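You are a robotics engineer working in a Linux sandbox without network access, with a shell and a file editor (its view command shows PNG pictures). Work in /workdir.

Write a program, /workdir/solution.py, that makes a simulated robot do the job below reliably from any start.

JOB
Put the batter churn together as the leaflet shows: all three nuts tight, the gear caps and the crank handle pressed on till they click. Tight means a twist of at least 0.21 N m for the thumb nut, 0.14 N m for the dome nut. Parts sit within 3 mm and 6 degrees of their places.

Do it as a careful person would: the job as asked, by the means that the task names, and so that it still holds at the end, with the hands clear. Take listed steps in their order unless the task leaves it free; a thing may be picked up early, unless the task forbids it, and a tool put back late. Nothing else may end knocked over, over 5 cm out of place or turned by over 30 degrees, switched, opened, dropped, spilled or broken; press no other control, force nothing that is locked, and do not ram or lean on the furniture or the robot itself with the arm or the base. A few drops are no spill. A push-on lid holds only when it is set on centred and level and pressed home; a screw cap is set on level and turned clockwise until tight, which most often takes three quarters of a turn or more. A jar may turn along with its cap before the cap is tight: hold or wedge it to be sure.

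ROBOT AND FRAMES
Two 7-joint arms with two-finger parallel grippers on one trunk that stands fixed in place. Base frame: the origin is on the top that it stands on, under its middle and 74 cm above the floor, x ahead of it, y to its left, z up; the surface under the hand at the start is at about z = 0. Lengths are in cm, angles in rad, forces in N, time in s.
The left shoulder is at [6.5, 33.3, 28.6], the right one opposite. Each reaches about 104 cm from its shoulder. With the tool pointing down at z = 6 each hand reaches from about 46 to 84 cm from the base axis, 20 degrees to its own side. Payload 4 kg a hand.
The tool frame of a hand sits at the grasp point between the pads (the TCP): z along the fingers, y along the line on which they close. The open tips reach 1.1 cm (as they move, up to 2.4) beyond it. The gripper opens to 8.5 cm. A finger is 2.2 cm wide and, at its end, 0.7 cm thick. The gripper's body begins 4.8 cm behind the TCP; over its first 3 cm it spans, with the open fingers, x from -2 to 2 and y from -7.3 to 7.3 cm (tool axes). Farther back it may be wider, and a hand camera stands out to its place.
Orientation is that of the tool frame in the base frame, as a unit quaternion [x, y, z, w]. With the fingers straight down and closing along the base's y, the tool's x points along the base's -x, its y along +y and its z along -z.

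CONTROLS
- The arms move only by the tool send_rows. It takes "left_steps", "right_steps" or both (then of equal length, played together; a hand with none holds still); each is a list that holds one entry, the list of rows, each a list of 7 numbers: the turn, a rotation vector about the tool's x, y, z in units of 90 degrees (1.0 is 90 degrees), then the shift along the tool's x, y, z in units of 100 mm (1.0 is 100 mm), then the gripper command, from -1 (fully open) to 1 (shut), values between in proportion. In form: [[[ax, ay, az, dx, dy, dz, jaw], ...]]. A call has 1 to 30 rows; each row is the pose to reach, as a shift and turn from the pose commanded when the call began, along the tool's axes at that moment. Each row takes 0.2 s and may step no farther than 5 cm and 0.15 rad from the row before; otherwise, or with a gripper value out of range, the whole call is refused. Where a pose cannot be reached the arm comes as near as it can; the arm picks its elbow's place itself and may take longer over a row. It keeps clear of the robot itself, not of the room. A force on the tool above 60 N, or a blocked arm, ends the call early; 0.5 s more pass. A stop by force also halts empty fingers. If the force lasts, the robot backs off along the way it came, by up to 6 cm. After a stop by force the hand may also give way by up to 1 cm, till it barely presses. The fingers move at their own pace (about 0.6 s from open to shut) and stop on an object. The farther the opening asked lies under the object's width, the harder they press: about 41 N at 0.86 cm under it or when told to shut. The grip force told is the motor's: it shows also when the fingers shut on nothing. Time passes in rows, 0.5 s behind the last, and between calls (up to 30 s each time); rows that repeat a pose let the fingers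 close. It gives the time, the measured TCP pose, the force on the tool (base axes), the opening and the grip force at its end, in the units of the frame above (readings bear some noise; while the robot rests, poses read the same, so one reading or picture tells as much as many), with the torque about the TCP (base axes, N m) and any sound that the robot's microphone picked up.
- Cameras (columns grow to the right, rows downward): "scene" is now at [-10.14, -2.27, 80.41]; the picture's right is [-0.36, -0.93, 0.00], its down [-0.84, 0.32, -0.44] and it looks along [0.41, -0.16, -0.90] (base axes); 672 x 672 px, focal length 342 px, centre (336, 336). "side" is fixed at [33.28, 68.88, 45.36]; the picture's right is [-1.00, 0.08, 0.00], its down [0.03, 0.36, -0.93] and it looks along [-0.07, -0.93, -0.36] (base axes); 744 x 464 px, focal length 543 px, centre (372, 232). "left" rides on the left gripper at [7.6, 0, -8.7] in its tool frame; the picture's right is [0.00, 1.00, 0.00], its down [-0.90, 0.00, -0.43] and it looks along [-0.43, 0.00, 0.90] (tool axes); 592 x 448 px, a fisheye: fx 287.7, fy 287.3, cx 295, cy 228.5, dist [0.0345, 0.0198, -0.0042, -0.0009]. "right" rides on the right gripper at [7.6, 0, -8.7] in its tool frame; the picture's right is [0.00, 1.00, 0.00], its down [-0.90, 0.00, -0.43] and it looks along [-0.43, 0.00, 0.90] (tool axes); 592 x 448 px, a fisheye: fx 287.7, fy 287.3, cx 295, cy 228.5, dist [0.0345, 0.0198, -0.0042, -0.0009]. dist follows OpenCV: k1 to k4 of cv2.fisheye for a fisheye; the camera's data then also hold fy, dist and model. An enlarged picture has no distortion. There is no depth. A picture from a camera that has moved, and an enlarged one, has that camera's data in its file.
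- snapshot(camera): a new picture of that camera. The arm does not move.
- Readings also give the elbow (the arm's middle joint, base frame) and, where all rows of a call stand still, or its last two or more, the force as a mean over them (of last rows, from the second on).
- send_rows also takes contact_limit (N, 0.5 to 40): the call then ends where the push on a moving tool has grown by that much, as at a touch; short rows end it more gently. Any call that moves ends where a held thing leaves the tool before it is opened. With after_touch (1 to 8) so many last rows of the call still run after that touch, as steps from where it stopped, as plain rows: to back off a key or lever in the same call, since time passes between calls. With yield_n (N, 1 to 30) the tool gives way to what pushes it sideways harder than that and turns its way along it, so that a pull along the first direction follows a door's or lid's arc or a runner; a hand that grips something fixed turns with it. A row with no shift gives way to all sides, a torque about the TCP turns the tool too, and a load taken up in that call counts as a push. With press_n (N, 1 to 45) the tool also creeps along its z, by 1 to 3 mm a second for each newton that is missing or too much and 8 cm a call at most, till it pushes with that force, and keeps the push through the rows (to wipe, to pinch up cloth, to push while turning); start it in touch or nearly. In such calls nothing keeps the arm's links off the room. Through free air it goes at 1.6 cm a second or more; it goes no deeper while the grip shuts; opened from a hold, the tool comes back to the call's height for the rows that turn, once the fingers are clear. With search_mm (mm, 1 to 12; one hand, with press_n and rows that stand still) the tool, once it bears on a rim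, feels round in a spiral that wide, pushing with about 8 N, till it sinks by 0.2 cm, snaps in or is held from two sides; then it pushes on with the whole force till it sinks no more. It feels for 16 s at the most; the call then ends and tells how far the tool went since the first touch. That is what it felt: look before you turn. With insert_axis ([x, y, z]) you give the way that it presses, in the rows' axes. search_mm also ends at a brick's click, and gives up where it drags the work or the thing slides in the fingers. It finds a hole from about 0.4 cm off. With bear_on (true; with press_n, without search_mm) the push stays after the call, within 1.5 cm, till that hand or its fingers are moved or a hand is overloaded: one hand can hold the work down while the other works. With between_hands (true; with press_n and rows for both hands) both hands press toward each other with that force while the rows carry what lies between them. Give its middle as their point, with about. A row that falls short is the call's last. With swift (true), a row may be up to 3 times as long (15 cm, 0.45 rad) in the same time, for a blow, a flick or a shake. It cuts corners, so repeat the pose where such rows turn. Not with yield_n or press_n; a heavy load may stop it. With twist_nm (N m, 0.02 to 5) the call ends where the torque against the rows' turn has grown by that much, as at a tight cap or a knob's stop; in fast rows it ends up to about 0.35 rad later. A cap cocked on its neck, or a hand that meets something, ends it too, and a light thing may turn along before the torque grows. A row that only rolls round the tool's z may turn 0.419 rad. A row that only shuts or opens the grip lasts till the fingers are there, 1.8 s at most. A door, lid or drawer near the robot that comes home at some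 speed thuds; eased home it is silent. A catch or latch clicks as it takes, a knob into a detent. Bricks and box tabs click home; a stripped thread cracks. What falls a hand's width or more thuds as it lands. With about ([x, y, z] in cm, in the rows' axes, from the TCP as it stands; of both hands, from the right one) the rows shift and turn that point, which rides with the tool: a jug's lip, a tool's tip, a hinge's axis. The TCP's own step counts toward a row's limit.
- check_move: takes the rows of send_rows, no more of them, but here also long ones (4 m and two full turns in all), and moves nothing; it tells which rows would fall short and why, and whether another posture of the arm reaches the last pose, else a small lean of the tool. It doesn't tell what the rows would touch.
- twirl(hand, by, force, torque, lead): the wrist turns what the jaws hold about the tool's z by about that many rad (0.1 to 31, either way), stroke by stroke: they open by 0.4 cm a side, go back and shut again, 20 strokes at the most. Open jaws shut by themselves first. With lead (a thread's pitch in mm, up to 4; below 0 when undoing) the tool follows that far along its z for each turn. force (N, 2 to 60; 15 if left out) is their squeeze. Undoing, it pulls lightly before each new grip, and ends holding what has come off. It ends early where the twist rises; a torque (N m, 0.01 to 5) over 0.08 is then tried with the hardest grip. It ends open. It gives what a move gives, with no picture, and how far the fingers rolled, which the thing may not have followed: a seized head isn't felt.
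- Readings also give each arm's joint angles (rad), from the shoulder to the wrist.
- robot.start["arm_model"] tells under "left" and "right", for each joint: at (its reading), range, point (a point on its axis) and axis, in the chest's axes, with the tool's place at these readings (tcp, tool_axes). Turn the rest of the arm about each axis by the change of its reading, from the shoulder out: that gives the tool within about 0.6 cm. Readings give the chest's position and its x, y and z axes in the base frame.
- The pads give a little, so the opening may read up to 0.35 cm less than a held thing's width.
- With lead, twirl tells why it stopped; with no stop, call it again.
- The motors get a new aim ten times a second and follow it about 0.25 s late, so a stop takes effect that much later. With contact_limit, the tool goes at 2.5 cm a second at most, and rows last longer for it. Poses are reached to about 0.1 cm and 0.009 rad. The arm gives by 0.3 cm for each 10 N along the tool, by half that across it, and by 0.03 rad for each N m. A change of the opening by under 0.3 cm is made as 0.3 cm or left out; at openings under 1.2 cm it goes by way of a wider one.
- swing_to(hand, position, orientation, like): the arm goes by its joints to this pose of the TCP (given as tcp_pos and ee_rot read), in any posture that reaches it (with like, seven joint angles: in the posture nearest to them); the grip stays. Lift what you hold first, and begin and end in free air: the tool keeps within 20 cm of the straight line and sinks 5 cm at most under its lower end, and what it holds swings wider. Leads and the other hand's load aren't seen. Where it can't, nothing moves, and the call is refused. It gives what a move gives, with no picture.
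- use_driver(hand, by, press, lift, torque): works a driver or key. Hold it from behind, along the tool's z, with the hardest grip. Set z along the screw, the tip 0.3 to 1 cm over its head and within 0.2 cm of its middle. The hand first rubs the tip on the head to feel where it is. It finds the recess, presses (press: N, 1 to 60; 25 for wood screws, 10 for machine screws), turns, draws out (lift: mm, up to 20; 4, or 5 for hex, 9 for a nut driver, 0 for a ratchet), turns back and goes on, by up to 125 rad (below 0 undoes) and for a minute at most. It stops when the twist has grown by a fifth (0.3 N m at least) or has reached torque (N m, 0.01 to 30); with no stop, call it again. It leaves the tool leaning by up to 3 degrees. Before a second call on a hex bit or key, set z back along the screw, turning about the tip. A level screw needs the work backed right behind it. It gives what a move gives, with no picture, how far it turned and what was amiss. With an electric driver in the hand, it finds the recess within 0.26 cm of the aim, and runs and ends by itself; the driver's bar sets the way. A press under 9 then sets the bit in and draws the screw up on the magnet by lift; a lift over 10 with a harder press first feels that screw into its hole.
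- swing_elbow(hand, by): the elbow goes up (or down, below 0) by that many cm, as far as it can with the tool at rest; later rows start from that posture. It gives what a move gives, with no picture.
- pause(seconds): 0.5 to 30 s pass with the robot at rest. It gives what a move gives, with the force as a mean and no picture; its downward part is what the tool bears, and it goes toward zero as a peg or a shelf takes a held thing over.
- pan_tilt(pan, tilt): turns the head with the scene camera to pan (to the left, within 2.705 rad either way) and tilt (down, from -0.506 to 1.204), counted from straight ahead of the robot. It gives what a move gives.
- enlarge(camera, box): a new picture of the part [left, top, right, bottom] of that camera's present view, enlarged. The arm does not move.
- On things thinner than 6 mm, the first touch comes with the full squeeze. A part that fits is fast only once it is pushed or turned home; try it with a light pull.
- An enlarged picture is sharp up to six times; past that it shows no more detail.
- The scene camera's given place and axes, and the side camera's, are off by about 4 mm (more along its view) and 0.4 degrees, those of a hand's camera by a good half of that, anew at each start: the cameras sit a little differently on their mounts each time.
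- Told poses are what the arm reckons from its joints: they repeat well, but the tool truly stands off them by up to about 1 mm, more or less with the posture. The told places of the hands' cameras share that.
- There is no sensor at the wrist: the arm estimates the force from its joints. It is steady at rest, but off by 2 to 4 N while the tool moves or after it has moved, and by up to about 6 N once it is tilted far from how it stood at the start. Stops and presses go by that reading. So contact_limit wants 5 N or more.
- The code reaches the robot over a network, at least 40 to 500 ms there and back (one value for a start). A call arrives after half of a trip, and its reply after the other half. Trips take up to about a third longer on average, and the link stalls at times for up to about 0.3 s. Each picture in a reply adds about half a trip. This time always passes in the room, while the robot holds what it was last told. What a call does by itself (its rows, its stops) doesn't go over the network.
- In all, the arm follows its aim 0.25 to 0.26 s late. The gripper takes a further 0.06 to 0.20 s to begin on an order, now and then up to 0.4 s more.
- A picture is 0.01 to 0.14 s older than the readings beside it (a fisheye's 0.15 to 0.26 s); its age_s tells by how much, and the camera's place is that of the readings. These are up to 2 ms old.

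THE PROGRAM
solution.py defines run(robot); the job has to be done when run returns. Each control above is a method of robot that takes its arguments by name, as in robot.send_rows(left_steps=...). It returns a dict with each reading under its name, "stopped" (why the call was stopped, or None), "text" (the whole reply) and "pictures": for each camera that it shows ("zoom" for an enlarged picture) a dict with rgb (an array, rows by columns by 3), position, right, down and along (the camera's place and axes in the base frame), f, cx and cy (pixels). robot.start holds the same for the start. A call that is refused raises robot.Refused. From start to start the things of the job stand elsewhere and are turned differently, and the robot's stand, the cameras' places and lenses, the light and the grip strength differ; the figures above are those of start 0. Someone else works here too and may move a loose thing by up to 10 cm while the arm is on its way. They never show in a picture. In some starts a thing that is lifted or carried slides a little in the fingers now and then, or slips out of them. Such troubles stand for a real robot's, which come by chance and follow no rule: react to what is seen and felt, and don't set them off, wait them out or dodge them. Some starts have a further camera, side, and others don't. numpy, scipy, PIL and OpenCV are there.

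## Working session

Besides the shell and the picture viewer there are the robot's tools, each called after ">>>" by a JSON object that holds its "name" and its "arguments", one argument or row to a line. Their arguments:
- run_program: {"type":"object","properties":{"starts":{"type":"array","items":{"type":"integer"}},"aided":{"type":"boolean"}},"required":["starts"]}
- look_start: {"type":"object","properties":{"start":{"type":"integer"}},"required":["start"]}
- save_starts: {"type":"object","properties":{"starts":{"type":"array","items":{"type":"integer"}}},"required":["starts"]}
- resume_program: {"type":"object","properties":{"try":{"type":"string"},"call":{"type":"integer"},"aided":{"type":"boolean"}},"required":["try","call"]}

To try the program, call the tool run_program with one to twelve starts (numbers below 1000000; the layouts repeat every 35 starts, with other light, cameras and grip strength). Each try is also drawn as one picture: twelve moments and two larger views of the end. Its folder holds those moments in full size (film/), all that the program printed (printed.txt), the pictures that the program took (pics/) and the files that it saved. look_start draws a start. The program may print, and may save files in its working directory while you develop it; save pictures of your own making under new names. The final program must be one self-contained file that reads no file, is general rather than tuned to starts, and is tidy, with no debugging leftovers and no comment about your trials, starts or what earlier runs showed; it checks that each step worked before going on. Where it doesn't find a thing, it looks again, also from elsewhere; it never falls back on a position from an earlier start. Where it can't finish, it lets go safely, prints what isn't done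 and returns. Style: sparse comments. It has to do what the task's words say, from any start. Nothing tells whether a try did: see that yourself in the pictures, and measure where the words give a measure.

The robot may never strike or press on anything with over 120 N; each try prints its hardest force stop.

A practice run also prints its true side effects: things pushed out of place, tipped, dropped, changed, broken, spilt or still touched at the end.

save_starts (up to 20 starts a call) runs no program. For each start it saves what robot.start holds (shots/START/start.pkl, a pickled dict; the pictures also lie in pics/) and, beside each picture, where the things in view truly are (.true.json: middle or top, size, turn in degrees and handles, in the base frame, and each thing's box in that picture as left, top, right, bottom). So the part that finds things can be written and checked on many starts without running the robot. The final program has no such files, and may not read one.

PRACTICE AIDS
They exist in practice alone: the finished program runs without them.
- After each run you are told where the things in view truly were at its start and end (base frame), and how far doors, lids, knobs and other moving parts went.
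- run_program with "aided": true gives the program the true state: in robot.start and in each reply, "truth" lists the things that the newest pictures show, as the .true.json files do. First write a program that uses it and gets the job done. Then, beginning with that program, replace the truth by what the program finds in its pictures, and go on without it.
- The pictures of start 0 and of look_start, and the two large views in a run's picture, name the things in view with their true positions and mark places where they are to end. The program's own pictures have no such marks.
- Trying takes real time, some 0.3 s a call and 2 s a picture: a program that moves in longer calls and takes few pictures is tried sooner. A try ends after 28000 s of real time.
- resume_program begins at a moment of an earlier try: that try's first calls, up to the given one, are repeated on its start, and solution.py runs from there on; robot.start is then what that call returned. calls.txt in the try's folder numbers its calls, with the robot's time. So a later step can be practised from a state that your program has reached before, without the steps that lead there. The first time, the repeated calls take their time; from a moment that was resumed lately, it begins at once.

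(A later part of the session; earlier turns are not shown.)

```bash
cd /workdir; cat src/h_job.py
```

```text
# ---------------------------------------------------------------- picking and placing

APPROACH_SLACK, HOME = 1.7, 0.28
OFFSETS = np.array([(x, y, z) for x, y, _ in lattice(7, 3.5) if np.hypot(x, y) < 8 for z in (0, 1.5, 3, 5.5, 8.5, 12)])
STILL = np.zeros((8, 6))

Plan = collections.namedtuple("Plan", "cost hand thing grasp width")


def raised(pose, height, axis=UP):
    return frame(height * axis) @ pose


def released(width):
    return max(width + 0.65, 1.25)


def backed(kind, pose, tool):
    """The tool drawn back till its fingers are off a part."""
    points = apply(inverse(tool) @ pose, kind.shape.cloud)
    return tool @ shift(z=points[(abs(points[:, :2]) < (1.3, 3)).all(1), 2].min(initial=1.5) - 3.0)


def pad_end(grasp, width):
    """How low on a part the pads reach."""
    return apply(grasp, [(x, 0, tip_reach(width)) for x in (-1.1, 1.1)])[:, 2].min()


def matched(pose, like, keys):
    """The pose turned about its z, as far as the part's symmetry allows, to lie nearest to another."""
    angle = yaw_of(inverse(pose) @ like)
    return pose @ turn(UP, angle - wrap(angle, 2 * PI / keys) if keys else angle)


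def differs(a, b, distance, angle):
    change = six_of(inverse(a) @ b)
    return np.linalg.norm(change[:3]) > distance or np.linalg.norm(change[3:]) > angle


class Planner:
    """Finds out how a thing can be taken and left, with the other arm parked."""

    def __init__(self, worker, thing):
        self.thing, self.kind, self.known, self.chance = thing, thing.kind, {}, worker.chance
        self.spaces = {hand: worker.space_alone(hand, [thing]) for hand in worker.hands}

    def easiest(self, hand, poses, grasp, opening, rise):
        """The cost of the best tool pose for a grasp on the thing in one of some poses, and that tool pose."""
        key = hand.side, poses[0].tobytes(), grasp.tobytes(), opening
        if key in self.known:
        space, options, best = self.spaces[hand], [], (np.inf, None)
        for pose, twin in itertools.product(poses, self.kind.symmetries):
            tool = pose @ twin @ grasp
            joints = hand.linkage.solve(tool, 0.35) if tool[2, 2] < -0.25 else None
            if joints is not None:
                lean = PI - tilt_of(tool)
                cost = 1.2 * lean + 0.6 * lean ** 2 + 3 * tool[2, 1] ** 2 + 0.12 * joints[6] ** 2 + 0.1 * joints[4] ** 2
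                options.append((cost + self.chance(), tool, joints, pose))
        for cost, tool, joints, pose in sorted(options, key=lambda option: option[0]):
            if cost >= best[0]:
                break
            gap = space.gap(joints, opening, tool)
            if gap > 0.1:
                gap = min(gap, space.reach(backed(self.kind, pose, tool), opening)[1], space.reach(raised(tool, rise), opening)[1])
            cost += 3 * max(0, 1.0 - gap) ** 2 + 12 * max(0, 0.4 - gap)
            if gap > 0.1 and cost < best[0]:
                best = cost, tool
        self.known[key] = best
        return best

    def leaving(self, hand, seat, grasp, width):
        hides_seat = grasp[2, 0] > (0.6 if seat.entry > 3 else 0.9)
        if seat.host and (hides_seat or pad_end(grasp, width) < 0):
            return np.inf, None
        return self.easiest(hand, [seat.pose @ way for way in seat.ways], grasp, released(width), seat.entry + 3)

    def plan(self, pose, seat, grasps):
        """The best way to take the thing from a pose to a seat (or just to grip it), if there is one."""
        kind, best = self.kind, None
        rise = next(iter(self.spaces.values())).way_out(apply(pose, kind.shape.cloud))
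        for grasp, hand in itertools.product(grasps, self.spaces):
            if best and seat and seat.host and best.cost < 1.2 * (PI - tilt_of(grasp.pose)) * (1 + pose[2, 2]):
                continue
            cost, tool = self.easiest(hand, [kind.levelled(pose)], grasp.pose, grasp.width + APPROACH_SLACK, rise)
            if tool is not None:
                cost += 0.5 * (grasp.pose[2, 0] < -0.01) + (self.leaving(hand, seat, grasp.pose, grasp.width)[0] if seat else 0)
                if cost < (best.cost if best else np.inf):
                    best = Plan(cost, hand, self.thing, inverse(pose) @ tool, grasp.width)
        return best

    def direct(self, pose, seat):
        """A plan that brings the thing to its seat in one go."""
        kind = self.kind
        for grasps in (kind.usual, kind.steep + ([] if kind.twins else kind.low_grasps(pose))):
            plan = self.plan(pose, seat, grasps)
            if plan and plan.cost < 9:
                return plan
        return None


class Handler(Worker):
    def stations(self, hand, hover, points, opening, without, height):
        """A far tool pose, about that much over the hover, and a near one, from which the points show in two directions."""
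        space, cover, middle = Space(self.scene, hand), self.scene.cover(without, points.mean(0)), points.mean(0)
        screen = finger_shape(opening) + (hand.load.kind.shape.moved(hand.grip) if hand.load else Shape())
        eye, options = hand.mount[:3, 3], []
        for offset in OFFSETS:
            pose = frame(offset) @ hover
            local = apply(inverse(pose), points)
            seen = hand.lens.shows(local, 25) & ~screen.hides(local, eye, -0.1) & ~cover.hides(points, apply(pose, eye))
            options.append((seen.mean() + 0.3 * self.chance(), offset, unit(apply(pose, eye) - middle), pose))

        def best(merit, toward):
            for option in sorted(options, key=lambda option: merit(*option[:3]), reverse=True):
                if space.reach(option[3], opening, hand.load_points)[1] > 0.5 or not option[1].any():
                    if space.straight(option[3], toward, opening, hand.load_points) > least:
                        return option
            raise Trouble("there is no room to look")

        least = min(0.3, space.reach(hover, opening, hand.load_points)[1] - 0.1)
        near = best(lambda seen, offset, sight: seen - 0.035 * np.linalg.norm(offset), hover)
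        far = best(lambda seen, offset, sight: seen + min(np.arccos(min(1, sight @ near[2])), 0.6) + 0.3 * sight[2]
                   + 0.12 * min(offset[2], height) - 0.015 * np.linalg.norm(offset), near[3])
        return far[3], near[3]

    def sight(self, plan):
        """Looks at a thing from two places on the way to it, and notes its pose."""
        hand, thing, kind = plan.hand, plan.thing, plan.thing.kind
        expected, opening, model = thing.pose, plan.width + APPROACH_SLACK, kind.model(thing.pose)
        self.park(hand.other)
        marks = apply(expected, (kind.outline if model is kind.shape else model).edges[::4, 0])
        far, near = self.stations(hand, backed(kind, expected, expected @ plan.grasp), marks, opening, [thing], 5.5)
        hand.open(opening)
        self.travel(hand, far)
        if thing.fitted and self.track(hand):
            raise Trouble("the churn has moved")
        cover, views = self.scene.cover([thing], thing.middle), hand.inspect(expected, kind.spots + (0, 0, 0, 0.8))
        fit = recognise(kind, views, [expected], 1.2, 0.2, cover, LOOSE if tilt_of(expected) > 0.05 else None)
        dbg('far', kind.name, views and views[0].n, round(fit.score, 2), fit.count, six_of(inverse(expected) @ fit.pose))
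        if fit.score > 0.3:
            if differs(expected, matched(fit.pose, expected, kind.keys), 1.2, 0.3):
                thing.pose = fit.pose
                raise Trouble(f"the {kind.name} has moved")
            hand.move(frame(fit.pose[:3, 3] - expected[:3, 3]) @ near)
            last = hand.inspect(fit.pose, kind.spots)
            fit = self.scene.refine(thing, views + last, fit.pose, cover)
            check = Fit(model, last, fit.pose, 0.1 * np.array(LOOSE), 0.1, cover) if last else fit
            dbg('near', last and last[-1].n, round(fit.score, 2), fit.count, round(check.score, 2), fit.pose[:3, 3], 'tilt', round(tilt_of(fit.pose), 3))
            if fit.score > Scene.LIKELY and check.score > 0.65 * fit.score:
                thing.pose = fit.pose
                if fit.pose[:3, 2] @ expected[:3, 2] < 0.92:
                    raise Trouble(f"the {kind.name} lies otherwise")
                return matched(fit.pose, expected, kind.keys) @ plan.grasp
        self.scene.letdowns.append(thing)
        raise Lost(thing, "is not where it was")

    @staticmethod
    def enclose(plan, tool):
        """Brings the open fingers round a thing."""
        hand, thing = plan.hand, plan.thing
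        hand.move(backed(thing.kind, thing.pose, tool))
        hand.way_back = hand.aim, plan.width + APPROACH_SLACK
        if hand.move(tool, 0.4, touch=9):
            raise Lost(thing, "has something in the way of the fingers")

    @staticmethod
    def back_off(hand):
        (pose, opening), hand.way_back = hand.way_back, None
        if hand.opening < opening - 0.3:
            hand.open(opening)
        hand.move(pose @ shift(z=-1), 0.8)

    def take(self, plan):
        hand, thing, tool = plan.hand, plan.thing, self.sight(plan)
        self.enclose(plan, tool)
        hand.open(0)
        dbg('grip', hand.opening)
        if not max(0.5 * plan.width, plan.width - 0.45) < hand.opening < plan.width + 0.45:
            raise Lost(thing, "is not rightly in the fingers")
        hand.load, hand.span, hand.way_back = thing, plan.width, None
        hand.grip = shift(y=-(inverse(hand.pose) @ tool)[1, 3]) @ inverse(hand.pose) @ thing.pose
        self.lift(hand)

    def lift(self, hand, least=4.5):
        rise = Space(self.scene, hand).way_out(apply(hand.pose, hand.load_points), least)
        if rise and hand.move(raised(hand.aim, rise), 0.5, touch=20):
            raise Trouble(f"the {hand.load.kind.name} is caught")

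    @staticmethod
    def gauge(hand):
        """Measures how the load sits in the fingers; returns whether it has shifted."""
        kind, pads = hand.load.kind, hand.pose @ shift(z=1.5)
        if kind is BEATER:
            on_corners = hand.opening > 0.85
            hand.grip = hand.grip @ turn(UP, np.arctan2(hand.grip[1, 1], hand.grip[1, 0]) + on_corners * PI / 4)
        views, held = hand.inspect(hand.pose @ hand.grip, kind.spots + (0, 0, 0, 0.4)), shift(z=-1.5) @ hand.grip
        shape, level = kind.shape.moved(held), unit(np.cross(pads[:3, 1], UP))
        slides = np.array([aside * level - drop * UP for aside in (-0.1, 0, 0.1)
                           for drop in np.arange(-0.5, kind.top - kind.hold[1], 0.1)])
        ways = rolls(Y, *np.linspace(-0.4, 0.4, 21))
        if kind in (BRIDGE, SMALL_GEAR):
            ways += [held @ spin @ inverse(held) for spin in rolls(UP, *np.linspace(-0.6, 0.6, 40))]
        fits = [Fit(shape, views, pads, (0.01, 0.03, 0.005, 0.003, 0.002, 0.01), 0.1),
                Fit(shape, views, pads, (0.1, 0.06, 0.02, 0.02, 0.03, 0.04), 0.25),
                locate(shape, views, [pads @ way for way in ways], slides, 0.1, (0.1, 0.06, 0.1, 0.02, 0.05, 0.04), keep=6)]
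        fit = fits[np.argmax([fit.score + fit.weakest - doubt for fit, doubt in zip(fits, (0, 0.08, 0.24))])]
        dbg('held', views[0].n, ' '.join(f'{f.score * 100:.0f}/{f.weakest * 100:.0f}' for f in fits), fits.index(fit), six_of(inverse(pads) @ fit.pose) * 10, 'grip', six_of(hand.grip).round(3).tolist())
        if fit.score < 0.3:
            raise Trouble(f"the {kind.name} has shifted in the fingers")
        before, hand.grip = hand.grip, inverse(hand.pose) @ fit.pose @ held
        return differs(inverse(before), inverse(hand.grip), 0.3, 0.06)

    def track(self, hand):
        """Checks where the churn stands now; returns whether it has moved."""
        foot, view = self.scene.one(FOOT), hand.glance()
        parts = [thing for thing in self.scene.things if thing.fitted]
        large = [thing for thing in parts if thing.kind in LARGE]
        shape = sum((thing.body for thing in parts if thing in large or thing.kind is THUMB_NUT), Shape()).moved(inverse(foot.pose))
        for thing in parts:
            shape.solids += [] if thing in large else thing.body.moved(inverse(foot.pose)).solids
        if hand.load:
            view.screen = view.screen + hand.load.kind.shape.moved(hand.pose @ hand.grip)
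        spread = (0.5, 0.5, 0.05, 0.002, 0.002, 0.05)
        fit = Fit(shape, [view], foot.pose, spread, 0.5)
        dbg('track', view.n, round(fit.score, 2), fit.count, six_of(inverse(foot.pose) @ fit.pose) * 10)
        if fit.count < 30:
            return False
        if fit.score < 0.45:
            poses = [frame(spot) @ foot.pose @ turn(UP, yaw) for spot in lattice(8, 8) for yaw in np.arange(-PI / 2, PI / 2, 0.08)]
            other = locate(shape, [view], poses, lattice(4, 0.5), 0.5, spread, keep=8)
            dbg('retrack', round(other.score, 2), other.count, six_of(inverse(foot.pose) @ other.pose) * 10)
            if other.score > fit.score + 0.15 and other.count > 110:
                fit = other
        if fit.score < 0.35:
            raise Lost(foot, "does not show where it was")
        before = foot.pose
        motion = upright((*fit.pose[:2, 3], before[2, 3]), yaw_of(fit.pose)) @ inverse(before)
        for thing in parts:
            thing.pose = motion @ thing.pose
        return differs(before, foot.pose, 0.5, 0.04)

    def find_churn(self):
        for hand in self.lookouts(self.scene.one(FOOT).middle):
            with contextlib.suppress(Lost):
                return self.track(hand)
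        raise Trouble("the churn is not to be seen")

    def respin(self, hand, thing):
        """Measures how a fitted part that spins freely stands now; returns whether it has turned."""
        kind, before = thing.kind, thing.pose
        views = hand.inspect(before, kind.spots)
        cover = self.scene.cover([thing, hand.load]) + hand.load.kind.shape.moved(hand.pose @ hand.grip)
        fit = spun(kind, views, before, (0.1, 0.1, 0.03, 0.02, 0.05, 0.05), cover)
        dbg('respin', views and views[0].n, round(fit.score, 2), fit.count, six_of(inverse(before) @ fit.pose) * 10)
        if fit.score > 0.3 and fit.count > 35:
            thing.pose = frame(before[:3, 3], (turn(UP, yaw_of(fit.pose) - yaw_of(before)) @ before)[:3, :3])
        return differs(before, thing.pose, 1, 0.15)

    def line_up(self, hand, seat):
        """Brings the load over its seat; returns the load's pose once seated."""
        thing, kind = hand.load, hand.load.kind
        marks = seat.marks.edges[:, 0]
        marks = marks[(np.linalg.norm(marks[:, None] - seat.spots[:, :3], axis=-1) < 0.7 * seat.spots[:, 3]).any(1)]
        top = max(part.pose[2, 3] + part.kind.top for part in self.scene.things if part.fitted)
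        for _ in range(4):
            before, goal = seat.pose, Planner(self, thing).leaving(hand, seat, inverse(hand.grip), hand.span)[1]
            if goal is None:
                self.set_down(hand)
                raise Lost(thing, "had to be put down")
            sitting, hover = inverse(before) @ goal @ hand.grip, raised(goal, seat.entry + 0.6, seat.axis)
            far, near = self.stations(hand, hover, apply(before, marks[::len(marks) // 40 + 1]), hand.opening,
                                      [thing, seat.host], max(3, top + 1.5 - apply(hover, hand.load_points)[:, 2].min()))
            self.travel(hand, far)
            if self.gauge(hand) or self.track(hand) or seat.host.kind in SMALL and kind is not CAP and self.respin(hand, seat.host):
                continue
            place = seat.pose
            views = hand.inspect(place, seat.spots)
            hand.move(frame(place[:3, 3] - before[:3, 3]) @ near)
            views += hand.inspect(place, seat.spots)
            for view in views:
                view.screen = view.screen + kind.shape.moved(view.tool @ hand.grip)
            fit = locate(seat.marks, views, [place], lattice(0.42, 0.06), 0.06, (0.3, 0.3, 0.08, 0.002, 0.002, 0.05),
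                         self.scene.cover([thing, seat.host], place[:3, 3]))
            dbg('seat', views[0].n, round(fit.score, 2), fit.count, six_of(inverse(place) @ fit.pose) * 10)
            if fit.score > 0.33:
                goal = fit.pose @ sitting @ inverse(hand.grip)
                hand.move(raised(goal, seat.entry + 0.6, seat.axis))
                hand.settle(raised(goal, seat.entry + 0.35, seat.axis))
                return fit.pose @ sitting
        raise Trouble(f"the {kind.name} cannot be brought over its place")

    @staticmethod
    def lower(hand, goal, height, pace, axis=UP, limit=7):
        """Goes straight down to a height over the goal; returns whether it touched something before."""
        return hand.pose[2, 3] > goal[2, 3] + height + 0.05 and hand.move(raised(goal, height, axis), pace, touch=limit)

    def insert(self, hand, goal, seat):
        """Lowers the load into its seat, feeling for the way in if it is held up; returns whether it is home."""
        hand.heard, down = "", (-seat.axis @ goal[:3, :3]).tolist()
        legs = [(seat.entry - 1.2, 0.09), (1.5, 0.35)] * (seat.entry > 3) + [(-0.3, 0.09)]
        any(self.lower(hand, goal, height, pace, seat.axis) for height, pace in legs)
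        dbg('lowered', round(hand.pose[2, 3] - goal[2, 3], 2), (hand.pose - goal)[:2, 3] * 10)
        for _ in range(2):
            height = hand.pose[2, 3] - goal[2, 3]
            if height > min(seat.play, HOME):
                hand.rows(STILL, press_n=10, search_mm=3, insert_axis=down)
                dbg('searched', round(hand.pose[2, 3] - goal[2, 3], 2), (hand.pose - goal)[:2, 3] * 10)
                if hand.pose[2, 3] - goal[2, 3] > height - 0.15:
                    break
        if hand.pose[2, 3] - goal[2, 3] > seat.play:
            return False
        for force in (16, 25, 36) * seat.clicks:
            if not hand.clicked:
                hand.rows(STILL, press_n=force, insert_axis=down)
        return hand.clicked or not seat.clicks

    def let_go(self, hand):
        thing, hand.load = hand.load, None
        thing.pose = hand.pose @ hand.grip
        hand.way_back = backed(thing.kind, thing.pose, hand.aim), released(hand.span)
        self.back_off(hand)

    def confirm(self, hand, thing, seated):
        """Looks whether a part sits as meant; if not, notes how it does sit."""
        kind, cover = thing.kind, self.scene.cover([thing], thing.middle)
        views = hand.inspect(seated, kind.spots)
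        fit = spun(kind, views, seated, (0.06, 0.06, 0.2, 0.02, 0.02, 0.06), cover)
        seated = matched(seated, fit.pose, 0)
        tries = [raised(seated, z) @ turn(heading(k * PI / 4), tilt) for z in np.arange(0, 2.5, 0.4)
                 for k, tilt in [(0, 0), *itertools.product(range(8), (0.06, 0.15, 0.25))]]
        askew = locate(kind.shape, views, tries, lattice(0.6, 0.2), 0.2, LOOSE, cover, 6)
        dbg('confirm', views[0].n, round(fit.score, 2), round(askew.score, 2), fit.count, six_of(inverse(seated) @ fit.pose) * 10, fit.pose[:3, 3])
        fit = askew if askew.score > fit.score + 0.15 or fit.score < 0.33 else fit
        rise = apply(fit.pose - seated, kind.shape.cloud)[:, 2].max()
        if fit.score > 0.33 and rise < 0.45 and not differs(seated, fit.pose, 0.33, 0.1):
            return fit.pose
        thing.pose = fit.pose
        raise Trouble(f"the {kind.name} does not sit in its place")

    def bare_places(self, thing, lay):
        """Seats just over the bare table for a thing held in some way, the handiest first."""
        kind, (far, right) = thing.kind, self.scene.walls
        others = cKDTree(np.r_[self.scene.points([thing]), self.scene.clutter][:, :2])
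        spots = lattice(60, 3) + (36, 0, 0)
        spots = spots[(spots[:, 0] > 17) & (spots[:, 0] < far - 8) & (abs(spots[:, 1] - right - 60) < 50)]
        room = others.query(spots[:, :2])[0] - kind.radius
        tray = self.scene.one(TRAY)
        if tray:
            room[(abs(apply(inverse(tray.pose), spots)[:, :2]) < TRAY.size).all(1)] = 0
        order = np.argsort(np.linalg.norm(spots - (thing.middle + (38, 0, 0)) / 2, axis=1) - 3 * np.minimum(room, 8))
        for spot, way in itertools.product(spots[order][room[order] > 2][:60:3], turns(8 if kind.folds or abs(lay[2, 2]) < 0.99 else 1)):
            held, settled = (frame(spot - apply(pose, kind.middle) * (1, 1, 0)) @ kind.grounded(pose)
                             for pose in (way @ lay, way @ kind.lays[0]))
            yield Seat(None, raised(held, 1.0), sag=inverse(raised(held, 1.0)) @ settled)

    def set_down(self, hand, places=()):
        """Lays the load on the table: at one of these places, or else wherever there is room."""
        thing, planner = hand.load, Planner(self, hand.load)
        anywhere = (place for lay in (*thing.kind.lays, hand.pose @ hand.grip) for place in self.bare_places(thing, lay))
        for place in itertools.chain(places, anywhere):
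            goal = planner.leaving(hand, place, inverse(hand.grip), hand.span)[1]
            if goal is None or cKDTree(self.scene.clutter).query(place.pose[:3, 3] * (1, 1, 0))[0] < 3:
                continue
            self.travel(hand, raised(goal, 2.5))
            self.lower(hand, goal, 0.3, 0.4) or self.lower(hand, goal, -1.3, 0.1, limit=6)
            if hand.pose[2, 3] - goal[2, 3] < 0.4:
                return self.let_go(hand)
            self.scene.clutter = np.r_[self.scene.clutter, apply(goal, hand.load_points) * (1, 1, 0)]
            self.lift(hand)
        raise Trouble(f"there is no room to put the {thing.kind.name} down")

    def restage(self, planner, seat):
        """Sets a thing upright or moves it to where it is easier to take; returns whether there was a way."""
        thing, kind = planner.thing, planner.kind
        grasps = [grasp for grasp in kind.usual + kind.steep + kind.low_grasps(thing.pose) if planner.plan(thing.pose, None, [grasp])]
        for lay in (*kind.lays, thing.pose) if grasps else ():
            firsts = ((planner.plan(thing.pose, place, grasps), place) for place in self.bare_places(thing, lay))
            ways = ((first, planner.direct(place.pose @ place.sag, seat), place) for first, place in firsts if first)
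            options = list(itertools.islice((way for way in ways if way[1]), 10))
            if options:
                first, second, place = min(options, key=lambda way: way[0].cost + way[1].cost)
                dbg('===== stage', kind.name, first.hand.side, round(first.cost, 2), round(second.cost, 2), 'w', first.width, 'lean', round(PI - tilt_of(thing.pose @ first.grasp), 2), 'lay', round(tilt_of(lay), 2), thing.middle, place.pose[:3, 3])
                self.take(first)
                self.set_down(first.hand, [place])
                self.search(thing, -thing.kind.radius)
                return True
        return False

    def drag(self, planner):
        """Draws a thing into the open with the shut fingers pressed on top of it; returns whether there was a way."""
        thing, spaces = planner.thing, planner.spaces
        points, top = thing.body.cloud, apply(thing.pose, thing.kind.mark)
        top[2] = points[np.linalg.norm((points - top)[:, :2], axis=1) < 1.2, 2].max()
        way = max((4.5 * heading(k * PI / 8) for k in range(16)),
                  key=lambda way: self.chance() + sum(spaces[self.left].room(points + share * way) for share in (0.2, 0.5, 1)))
        for lean, aside, spin, hand in itertools.product((0, 0.35, -0.35), (0, 0.1), turns(12), spaces):
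            tool = frame(top + aside * way) @ spin @ pinch(0, 0, lean)
            if all(spaces[hand].straight(tool, frame(step) @ tool, 0) > 0.05 for step in (way, 6 * UP)):
                dbg('===== drag', thing.kind.name, hand.side, top, way, lean, aside)
                tool = self.sight(Plan(0, hand, thing, inverse(thing.pose) @ tool, -APPROACH_SLACK))
                hand.move(raised(tool, 1.0))
                if self.lower(hand, tool, -0.7, 0.1):
                    steps = [np.r_[share * way @ tool[:3, :3], 0, 0, 0] for share in np.clip(np.linspace(-0.4, 1, 22), 0, 1)]
                    hand.rows(steps, press_n=8, insert_axis=(-tool[2, :3]).tolist())
                hand.move(raised(hand.aim, 4), 0.8)
                self.search(thing, 4)
                return True
        return False

    def choose(self, kind, seat):
        """A plan for a loose thing of the kind; one is first moved if no hand can do it in one go."""
        for _ in range(5):
            if not self.scene.loose(kind):
                self.explore(kind)
            things = sorted(self.scene.loose(kind), key=lambda thing: self.dice.random())
            in_seat = [thing for thing in things if np.linalg.norm(thing.pose[:3, 3] - seat.pose[:3, 3]) < 4]
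            planners = [Planner(self, thing) for thing in in_seat or things]
            plans = [plan for plan in (planner.direct(planner.thing.pose, seat) for planner in planners) if plan]
            if plans:
                return min(plans, key=lambda plan: plan.cost + 10 * max(0, Scene.SURE - plan.thing.score))
            if not any(self.restage(planner, seat) for planner in planners) and not any(map(self.drag, planners)):
                self.scene.letdowns.append(planners[0].thing)
                raise Lost(planners[0].thing, "seems to lie where no hand can take it")
        raise Trouble(f"the {kind.name} lies awkwardly")

    def fit(self, kind, seat):
        """Takes a part, unless a hand holds one already, and puts it into its seat."""
        hand = next((hand for hand in self.hands if hand.load), None)
        if not hand:
            plan = self.choose(kind, seat)
            dbg('=====', kind.name, plan.hand.side, round(plan.cost, 2), 'lean', round(PI - tilt_of(plan.grasp), 2), plan.thing.middle)
            hand = plan.hand
            self.take(plan)
            self.gauge(hand)
            if pad_end(inverse(hand.grip), hand.span) > 0.7 * kind.top + 0.3 * kind.hold[1]:
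                self.lower(hand, plan.thing.pose @ inverse(hand.grip), -0.3, 0.2)
                self.let_go(hand)
                raise Lost(plan.thing, "had slid to the ends of the fingers")
        thing = hand.load
        for _ in range(3):
            seated = self.line_up(hand, seat)
            if self.insert(hand, seated @ inverse(hand.grip), seat):
                break
            self.lift(hand)
        else:
            raise Trouble(f"the {kind.name} does not go home")
        self.let_go(hand)
        found = seated if seat.clicks else self.confirm(hand, thing, seated @ seat.sag)
        thing.pose = upright((*(found if kind is BRIDGE else seat.pose)[:2, 3], seat.pose[2, 3]), yaw_of(found)) @ seat.sag
        thing.fitted, thing.score, seat.part = True, 1.0, thing
        return thing
```

```bash
cd /workdir; cat src/i_run.py; cat src/x_chaos.py
```

```text
# ---------------------------------------------------------------- the job

TRIES = 12
THREAD_PITCH_MM = 1.5


class Assembler(Handler):
    def clear_hands(self, keep=False):
        """After a mishap: gets the fingers out of the things, and puts down what is held unless it is to be kept."""
        for hand in self.hands:
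            if hand.way_back:
                self.back_off(hand)
            if hand.load:
                self.lift(hand, 0)
                if not keep:
                    thing = hand.load
                    self.set_down(hand)
                    thing.score = 0.0

    def persist(self, step, *arguments):
        """Does a step, setting things right and trying again when it goes wrong."""
        lost = None
        for self.failures in range(TRIES):
            try:
                if self.failures:
                    self.clear_hands(keep=self.failures % 3 > 0 and (not lost or lost.fitted))
                if lost and not lost.fitted:
                    self.search(lost)
                elif lost:
                    self.find_churn()
                lost = None
                return step(*arguments)
            except Trouble as trouble:
                print(f"Trouble: {trouble}")
                dbg('TROUBLE', trouble)
                lost = trouble.thing if isinstance(trouble, Lost) else lost
        raise Trouble(f"it went wrong {TRIES} times")

    def grip_plan(self, part, grasps):
        plan = Planner(self, part).plan(part.pose, None, grasps)
        if not plan:
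            raise Trouble(f"no hand reaches the {part.kind.name}")
        dbg('===== at', part.kind.name, plan.hand.side, round(plan.cost, 2))
        return plan

    def square_up(self, wiper, seat):
        """Sees that a wiper stands square in its slot; shutting the fingers on it sets it right."""
        for _ in range(3):
            plan = self.grip_plan(wiper, WIPER.usual)
            self.sight(plan)
            squared = matched(seat.pose, wiper.pose, 2)
            askew, wiper.pose = abs(yaw_of(inverse(squared) @ wiper.pose)), squared
            dbg('askew', round(askew, 3))
            if askew < 0.06:
                return
            self.enclose(plan, squared @ plan.grasp)
            plan.hand.open(plan.width - 0.4)
            self.back_off(plan.hand)
        raise Trouble("a wiper stays askew")

    def wind(self, crank, handle, bridge):
        """Turns the crank by its handle till it stands along the bridge."""
        for _ in range(5):
            plan = self.grip_plan(handle, HANDLE.usual)
            hand, tool = plan.hand, self.sight(plan)
            reach = apply(inverse(bridge.pose), handle.pose[:3, 3])
            askew = wrap(np.arctan2(reach[1], reach[0]), PI)
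            dbg('wind', round(askew, 3), reach)
            if abs(askew) < 0.06:
                return
            self.enclose(plan, tool)
            hand.open(plan.width - 0.3)
            step = bridge.pose @ turn(UP, np.clip(-askew, -0.6, 0.6) / 5) @ inverse(bridge.pose)
            for _ in range(5):
                crank.pose, handle.pose = step @ crank.pose, step @ handle.pose
                tool = frame(apply(step, tool[:3, 3]), tool[:3, :3])
                hand.way_back = backed(HANDLE, handle.pose, tool), released(plan.width)
                hand.move(tool, 0.3)
            self.back_off(hand)
        raise Trouble("the crank stays askew")

    def tighten(self, nut, height, torque):
        """Runs a nut down its thread to that height and tightens it."""
        kind, place = nut.kind, nut.pose
        plan = self.grip_plan(nut, kind.grasps((0,)))
        hand, tool = plan.hand, raised(self.sight(plan), 0.25)
        self.enclose(plan, tool)
        lowest = tool[2, 3] - nut.pose[2, 3] + height
        tight, rolled = False, 0.0
        while not tight and rolled < 55:
            reply = hand.call("twirl", hand=hand.side, by=31, force=15, torque=torque, lead=THREAD_PITCH_MM)
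            tight, rolled = "torque asked" in (reply["stopped"] or ""), rolled + max(reply.get("fingers rolled", 0), 5)
            if reply["stopped"] and not tight:
                break
            if not tight and hand.pose[2, 3] < lowest:
                hand.move(raised(hand.pose, lowest - hand.pose[2, 3] + 0.1))
        hand.way_back = raised(hand.aim, 2.5), 0
        self.back_off(hand)
        seated = upright((*nut.pose[:2, 3], height), yaw_of(nut.pose))
        tries = [raised(seated, z) @ twin for z in np.arange(0, 1, 0.1) for twin in kind.twins or [np.eye(4)]]
        fit = locate(kind.shape, hand.inspect(seated, kind.spots), tries, np.zeros((1, 3)), 0.08,
                     (0.03, 0.03, 0.2, 0.01, 0.01, 0.1), self.scene.cover([nut]))
        dbg('tightened', tight, round(rolled, 1), round(fit.score, 2), (fit.pose - seated)[:3, 3] * 10)
        nut.pose = upright((*place[:2, 3], max(height, fit.pose[2, 3])), yaw_of(fit.pose))
        if not tight or fit.score > 0.33 and fit.pose[2, 3] > height + HOME:
            raise Trouble(f"the {kind.name} is not tight on its seat")

    def fasten(self, kind, seat, height, torque):
        nut = seat.part or self.fit(kind, seat)
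        try:
            self.tighten(nut, height, torque)
        except Lost as lost:
            if lost.thing is nut:
                nut.fitted, seat.part = False, None
            raise

    def put(self, kind, host, offset, entry, spots, **options):
        part = self.persist(self.fit, kind, Seat(host, offset, entry, spots, **options))
        checkpoint(self, kind.name.replace(' ', '') + str(sum(t.fitted for t in self.scene.all(kind))))
        return part

    def screw_on(self, kind, bridge, x, z, thread, marks, torque):
        seat = Seat(bridge, shift(x, 0, z + thread), 0.35, [(0, 0, -0.2, 1.8)], marks.moved(shift(z=-thread)), play=0.17)
        self.persist(self.fasten, kind, seat, bridge.pose[2, 3] + z, torque)
        checkpoint(self, 'tight' + str(sum(t.fitted for t in self.scene.all(kind))) + kind.name[0])

    def assemble(self):
        """Follows the leaflet, telling each step when it is done."""
        self.draw_back()
        self.persist(self.explore, FOOT)
        for hand in (self.right, self.left):
            self.persist(self.calibrate, hand)
        foot = self.scene.one(FOOT)
        foot.fitted = True
        checkpoint(self, 'calib')
        yield "foot"
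        self.put(BOWL, foot, shift(z=BOWL_Z), 1.0, FOOT.spots - (0, 0, BOWL_Z, 0))
        yield "bowl"
        bridge = self.put(BRIDGE, foot, shift(z=BRIDGE_TOP), 2.3, FOOT.spots - (0, 0, BRIDGE_TOP, 0))
        yield "bridge"
        for x in (POST_X, -POST_X):
            self.screw_on(THUMB_NUT, bridge, x, 0, 0.8, stud_shape(), 0.3)
        yield "thumb nuts"
        slots = [shift(x, 0, 0.1) for x in (SLOT_X + 0.04, -SLOT_X - 0.04)]
        wipers = [self.put(WIPER, bridge, slot, 7.3, [(0, 0, 0, 3)]) for slot in slots]
        yield "wipers"
        beaters = [self.put(BEATER, bridge, shift(x), 8.85, [(0, 0, 0, 3.2)]) for x in (BEATER_X, -BEATER_X)]
        yield "beaters"
        for beater in beaters:
            self.put(SMALL_GEAR, beater, shift(z=GEAR_Z), 2.45, [(0, 0, 1.2, 2.8)])
        yield "small gears"
        for beater in beaters:
            self.put(CAP, beater, shift(z=CAP_Z), 0.65, [(0, 0, 0.3, 1.8)], clicks=True)
        for wiper, slot in zip(wipers, slots):
            self.persist(self.square_up, wiper, Seat(bridge, slot))
        yield "gear caps"
        gear = self.put(LARGE_GEAR, bridge, shift(z=GEAR_Z), 5.5, [(0, 0, 4.5, 2.5), (0, 0, 0, 2.5)])
        yield "large gear"
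        lengthwise = [way for way in turns(4) if abs((inverse(bridge.pose) @ gear.pose @ way)[0, 0]) > 0.7]
        crank = self.put(CRANK, gear, shift(z=CRANK_Z - GEAR_Z), 2.1, [(0, 0, 0.5, 3.2)], ways=lengthwise,
                         sag=shift(z=0.08) @ turn(Y, 0.07))
        yield "crank arm"
        self.screw_on(DOME_NUT, bridge, 0, DOME_Z, 0.6, spindle_tip_shape(), 0.2)
        yield "dome nut"
        handle = self.put(HANDLE, crank, shift(CRANK_REACH, 0, CRANK_THICK), 1.4, [(0, 0, 1.2, 1.6)],
                          marks=crank_pin_shape(), clicks=True)
        self.persist(self.wind, crank, handle, bridge)
        yield "crank handle"

    def withdraw(self):
        self.persist(self.clear_hands)
        for hand in self.hands:
            self.persist(self.park, hand)


STEPS = ["foot", "bowl", "bridge", "thumb nuts", "wipers", "beaters", "small gears", "gear caps", "large gear",
         "crank arm", "dome nut", "crank handle"]


def run(robot):
    assembler, done = Assembler(robot), []
    try:
        for step in assembler.assemble():
            done.append(step)
        print("The churn is assembled.")
    except Trouble as trouble:
        print(f"Stopped, as {trouble}. Not done: {', '.join(step for step in STEPS if step not in done)}.")
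    try:
        assembler.withdraw()
    except Trouble:
        print("The hands could not be parked.")

_P={'wiper':0.35,'gear cap':0.35,'crank handle':0.55,'dome nut':0.55,'crank arm':0.45,'large gear':0.35,'small gear':0.2,'thumb nut':0.15,'beater':0.15,'bridge':0.25,'bowl':0.1}
_take=Handler.take; _C={}
def _chaos_take(s,plan):
    _take(s,plan)
    rng=_C.setdefault('rng',np.random.default_rng(int(abs(_START['left_tcp_pos'][0]*100+_START['right_tcp_pos'][1]*1000))))
    h,k=plan.hand,plan.thing.kind.name
    if k not in _C and rng.random()<_P[k]:
        _C[k]=1; up=rng.uniform(0,7); t=raised(h.aim,up)@turn(Y,rng.uniform(-.15,.15))
        if Space(s.scene,h).reach(t,h.opening,h.load_points)[1]>0.3: h.move(t)
        dbg('TRUTH CHAOS drop',k,round(up,1))
        load,h.load=h.load,None; h.open(h.span+1.5); h.load=load; h.open(0)
Handler.take=_chaos_take
_SI=Seat.__init__
def _si(s,*a,**k):
    _SI(s,*a,**k)
    if len(s.ways)==2 and _C['rng'].random()<0.6: s.ways=[w@turn(UP,PI/2) for w in s.ways]; dbg('TRUTH CHAOS crank across')
Seat.__init__=_si
```

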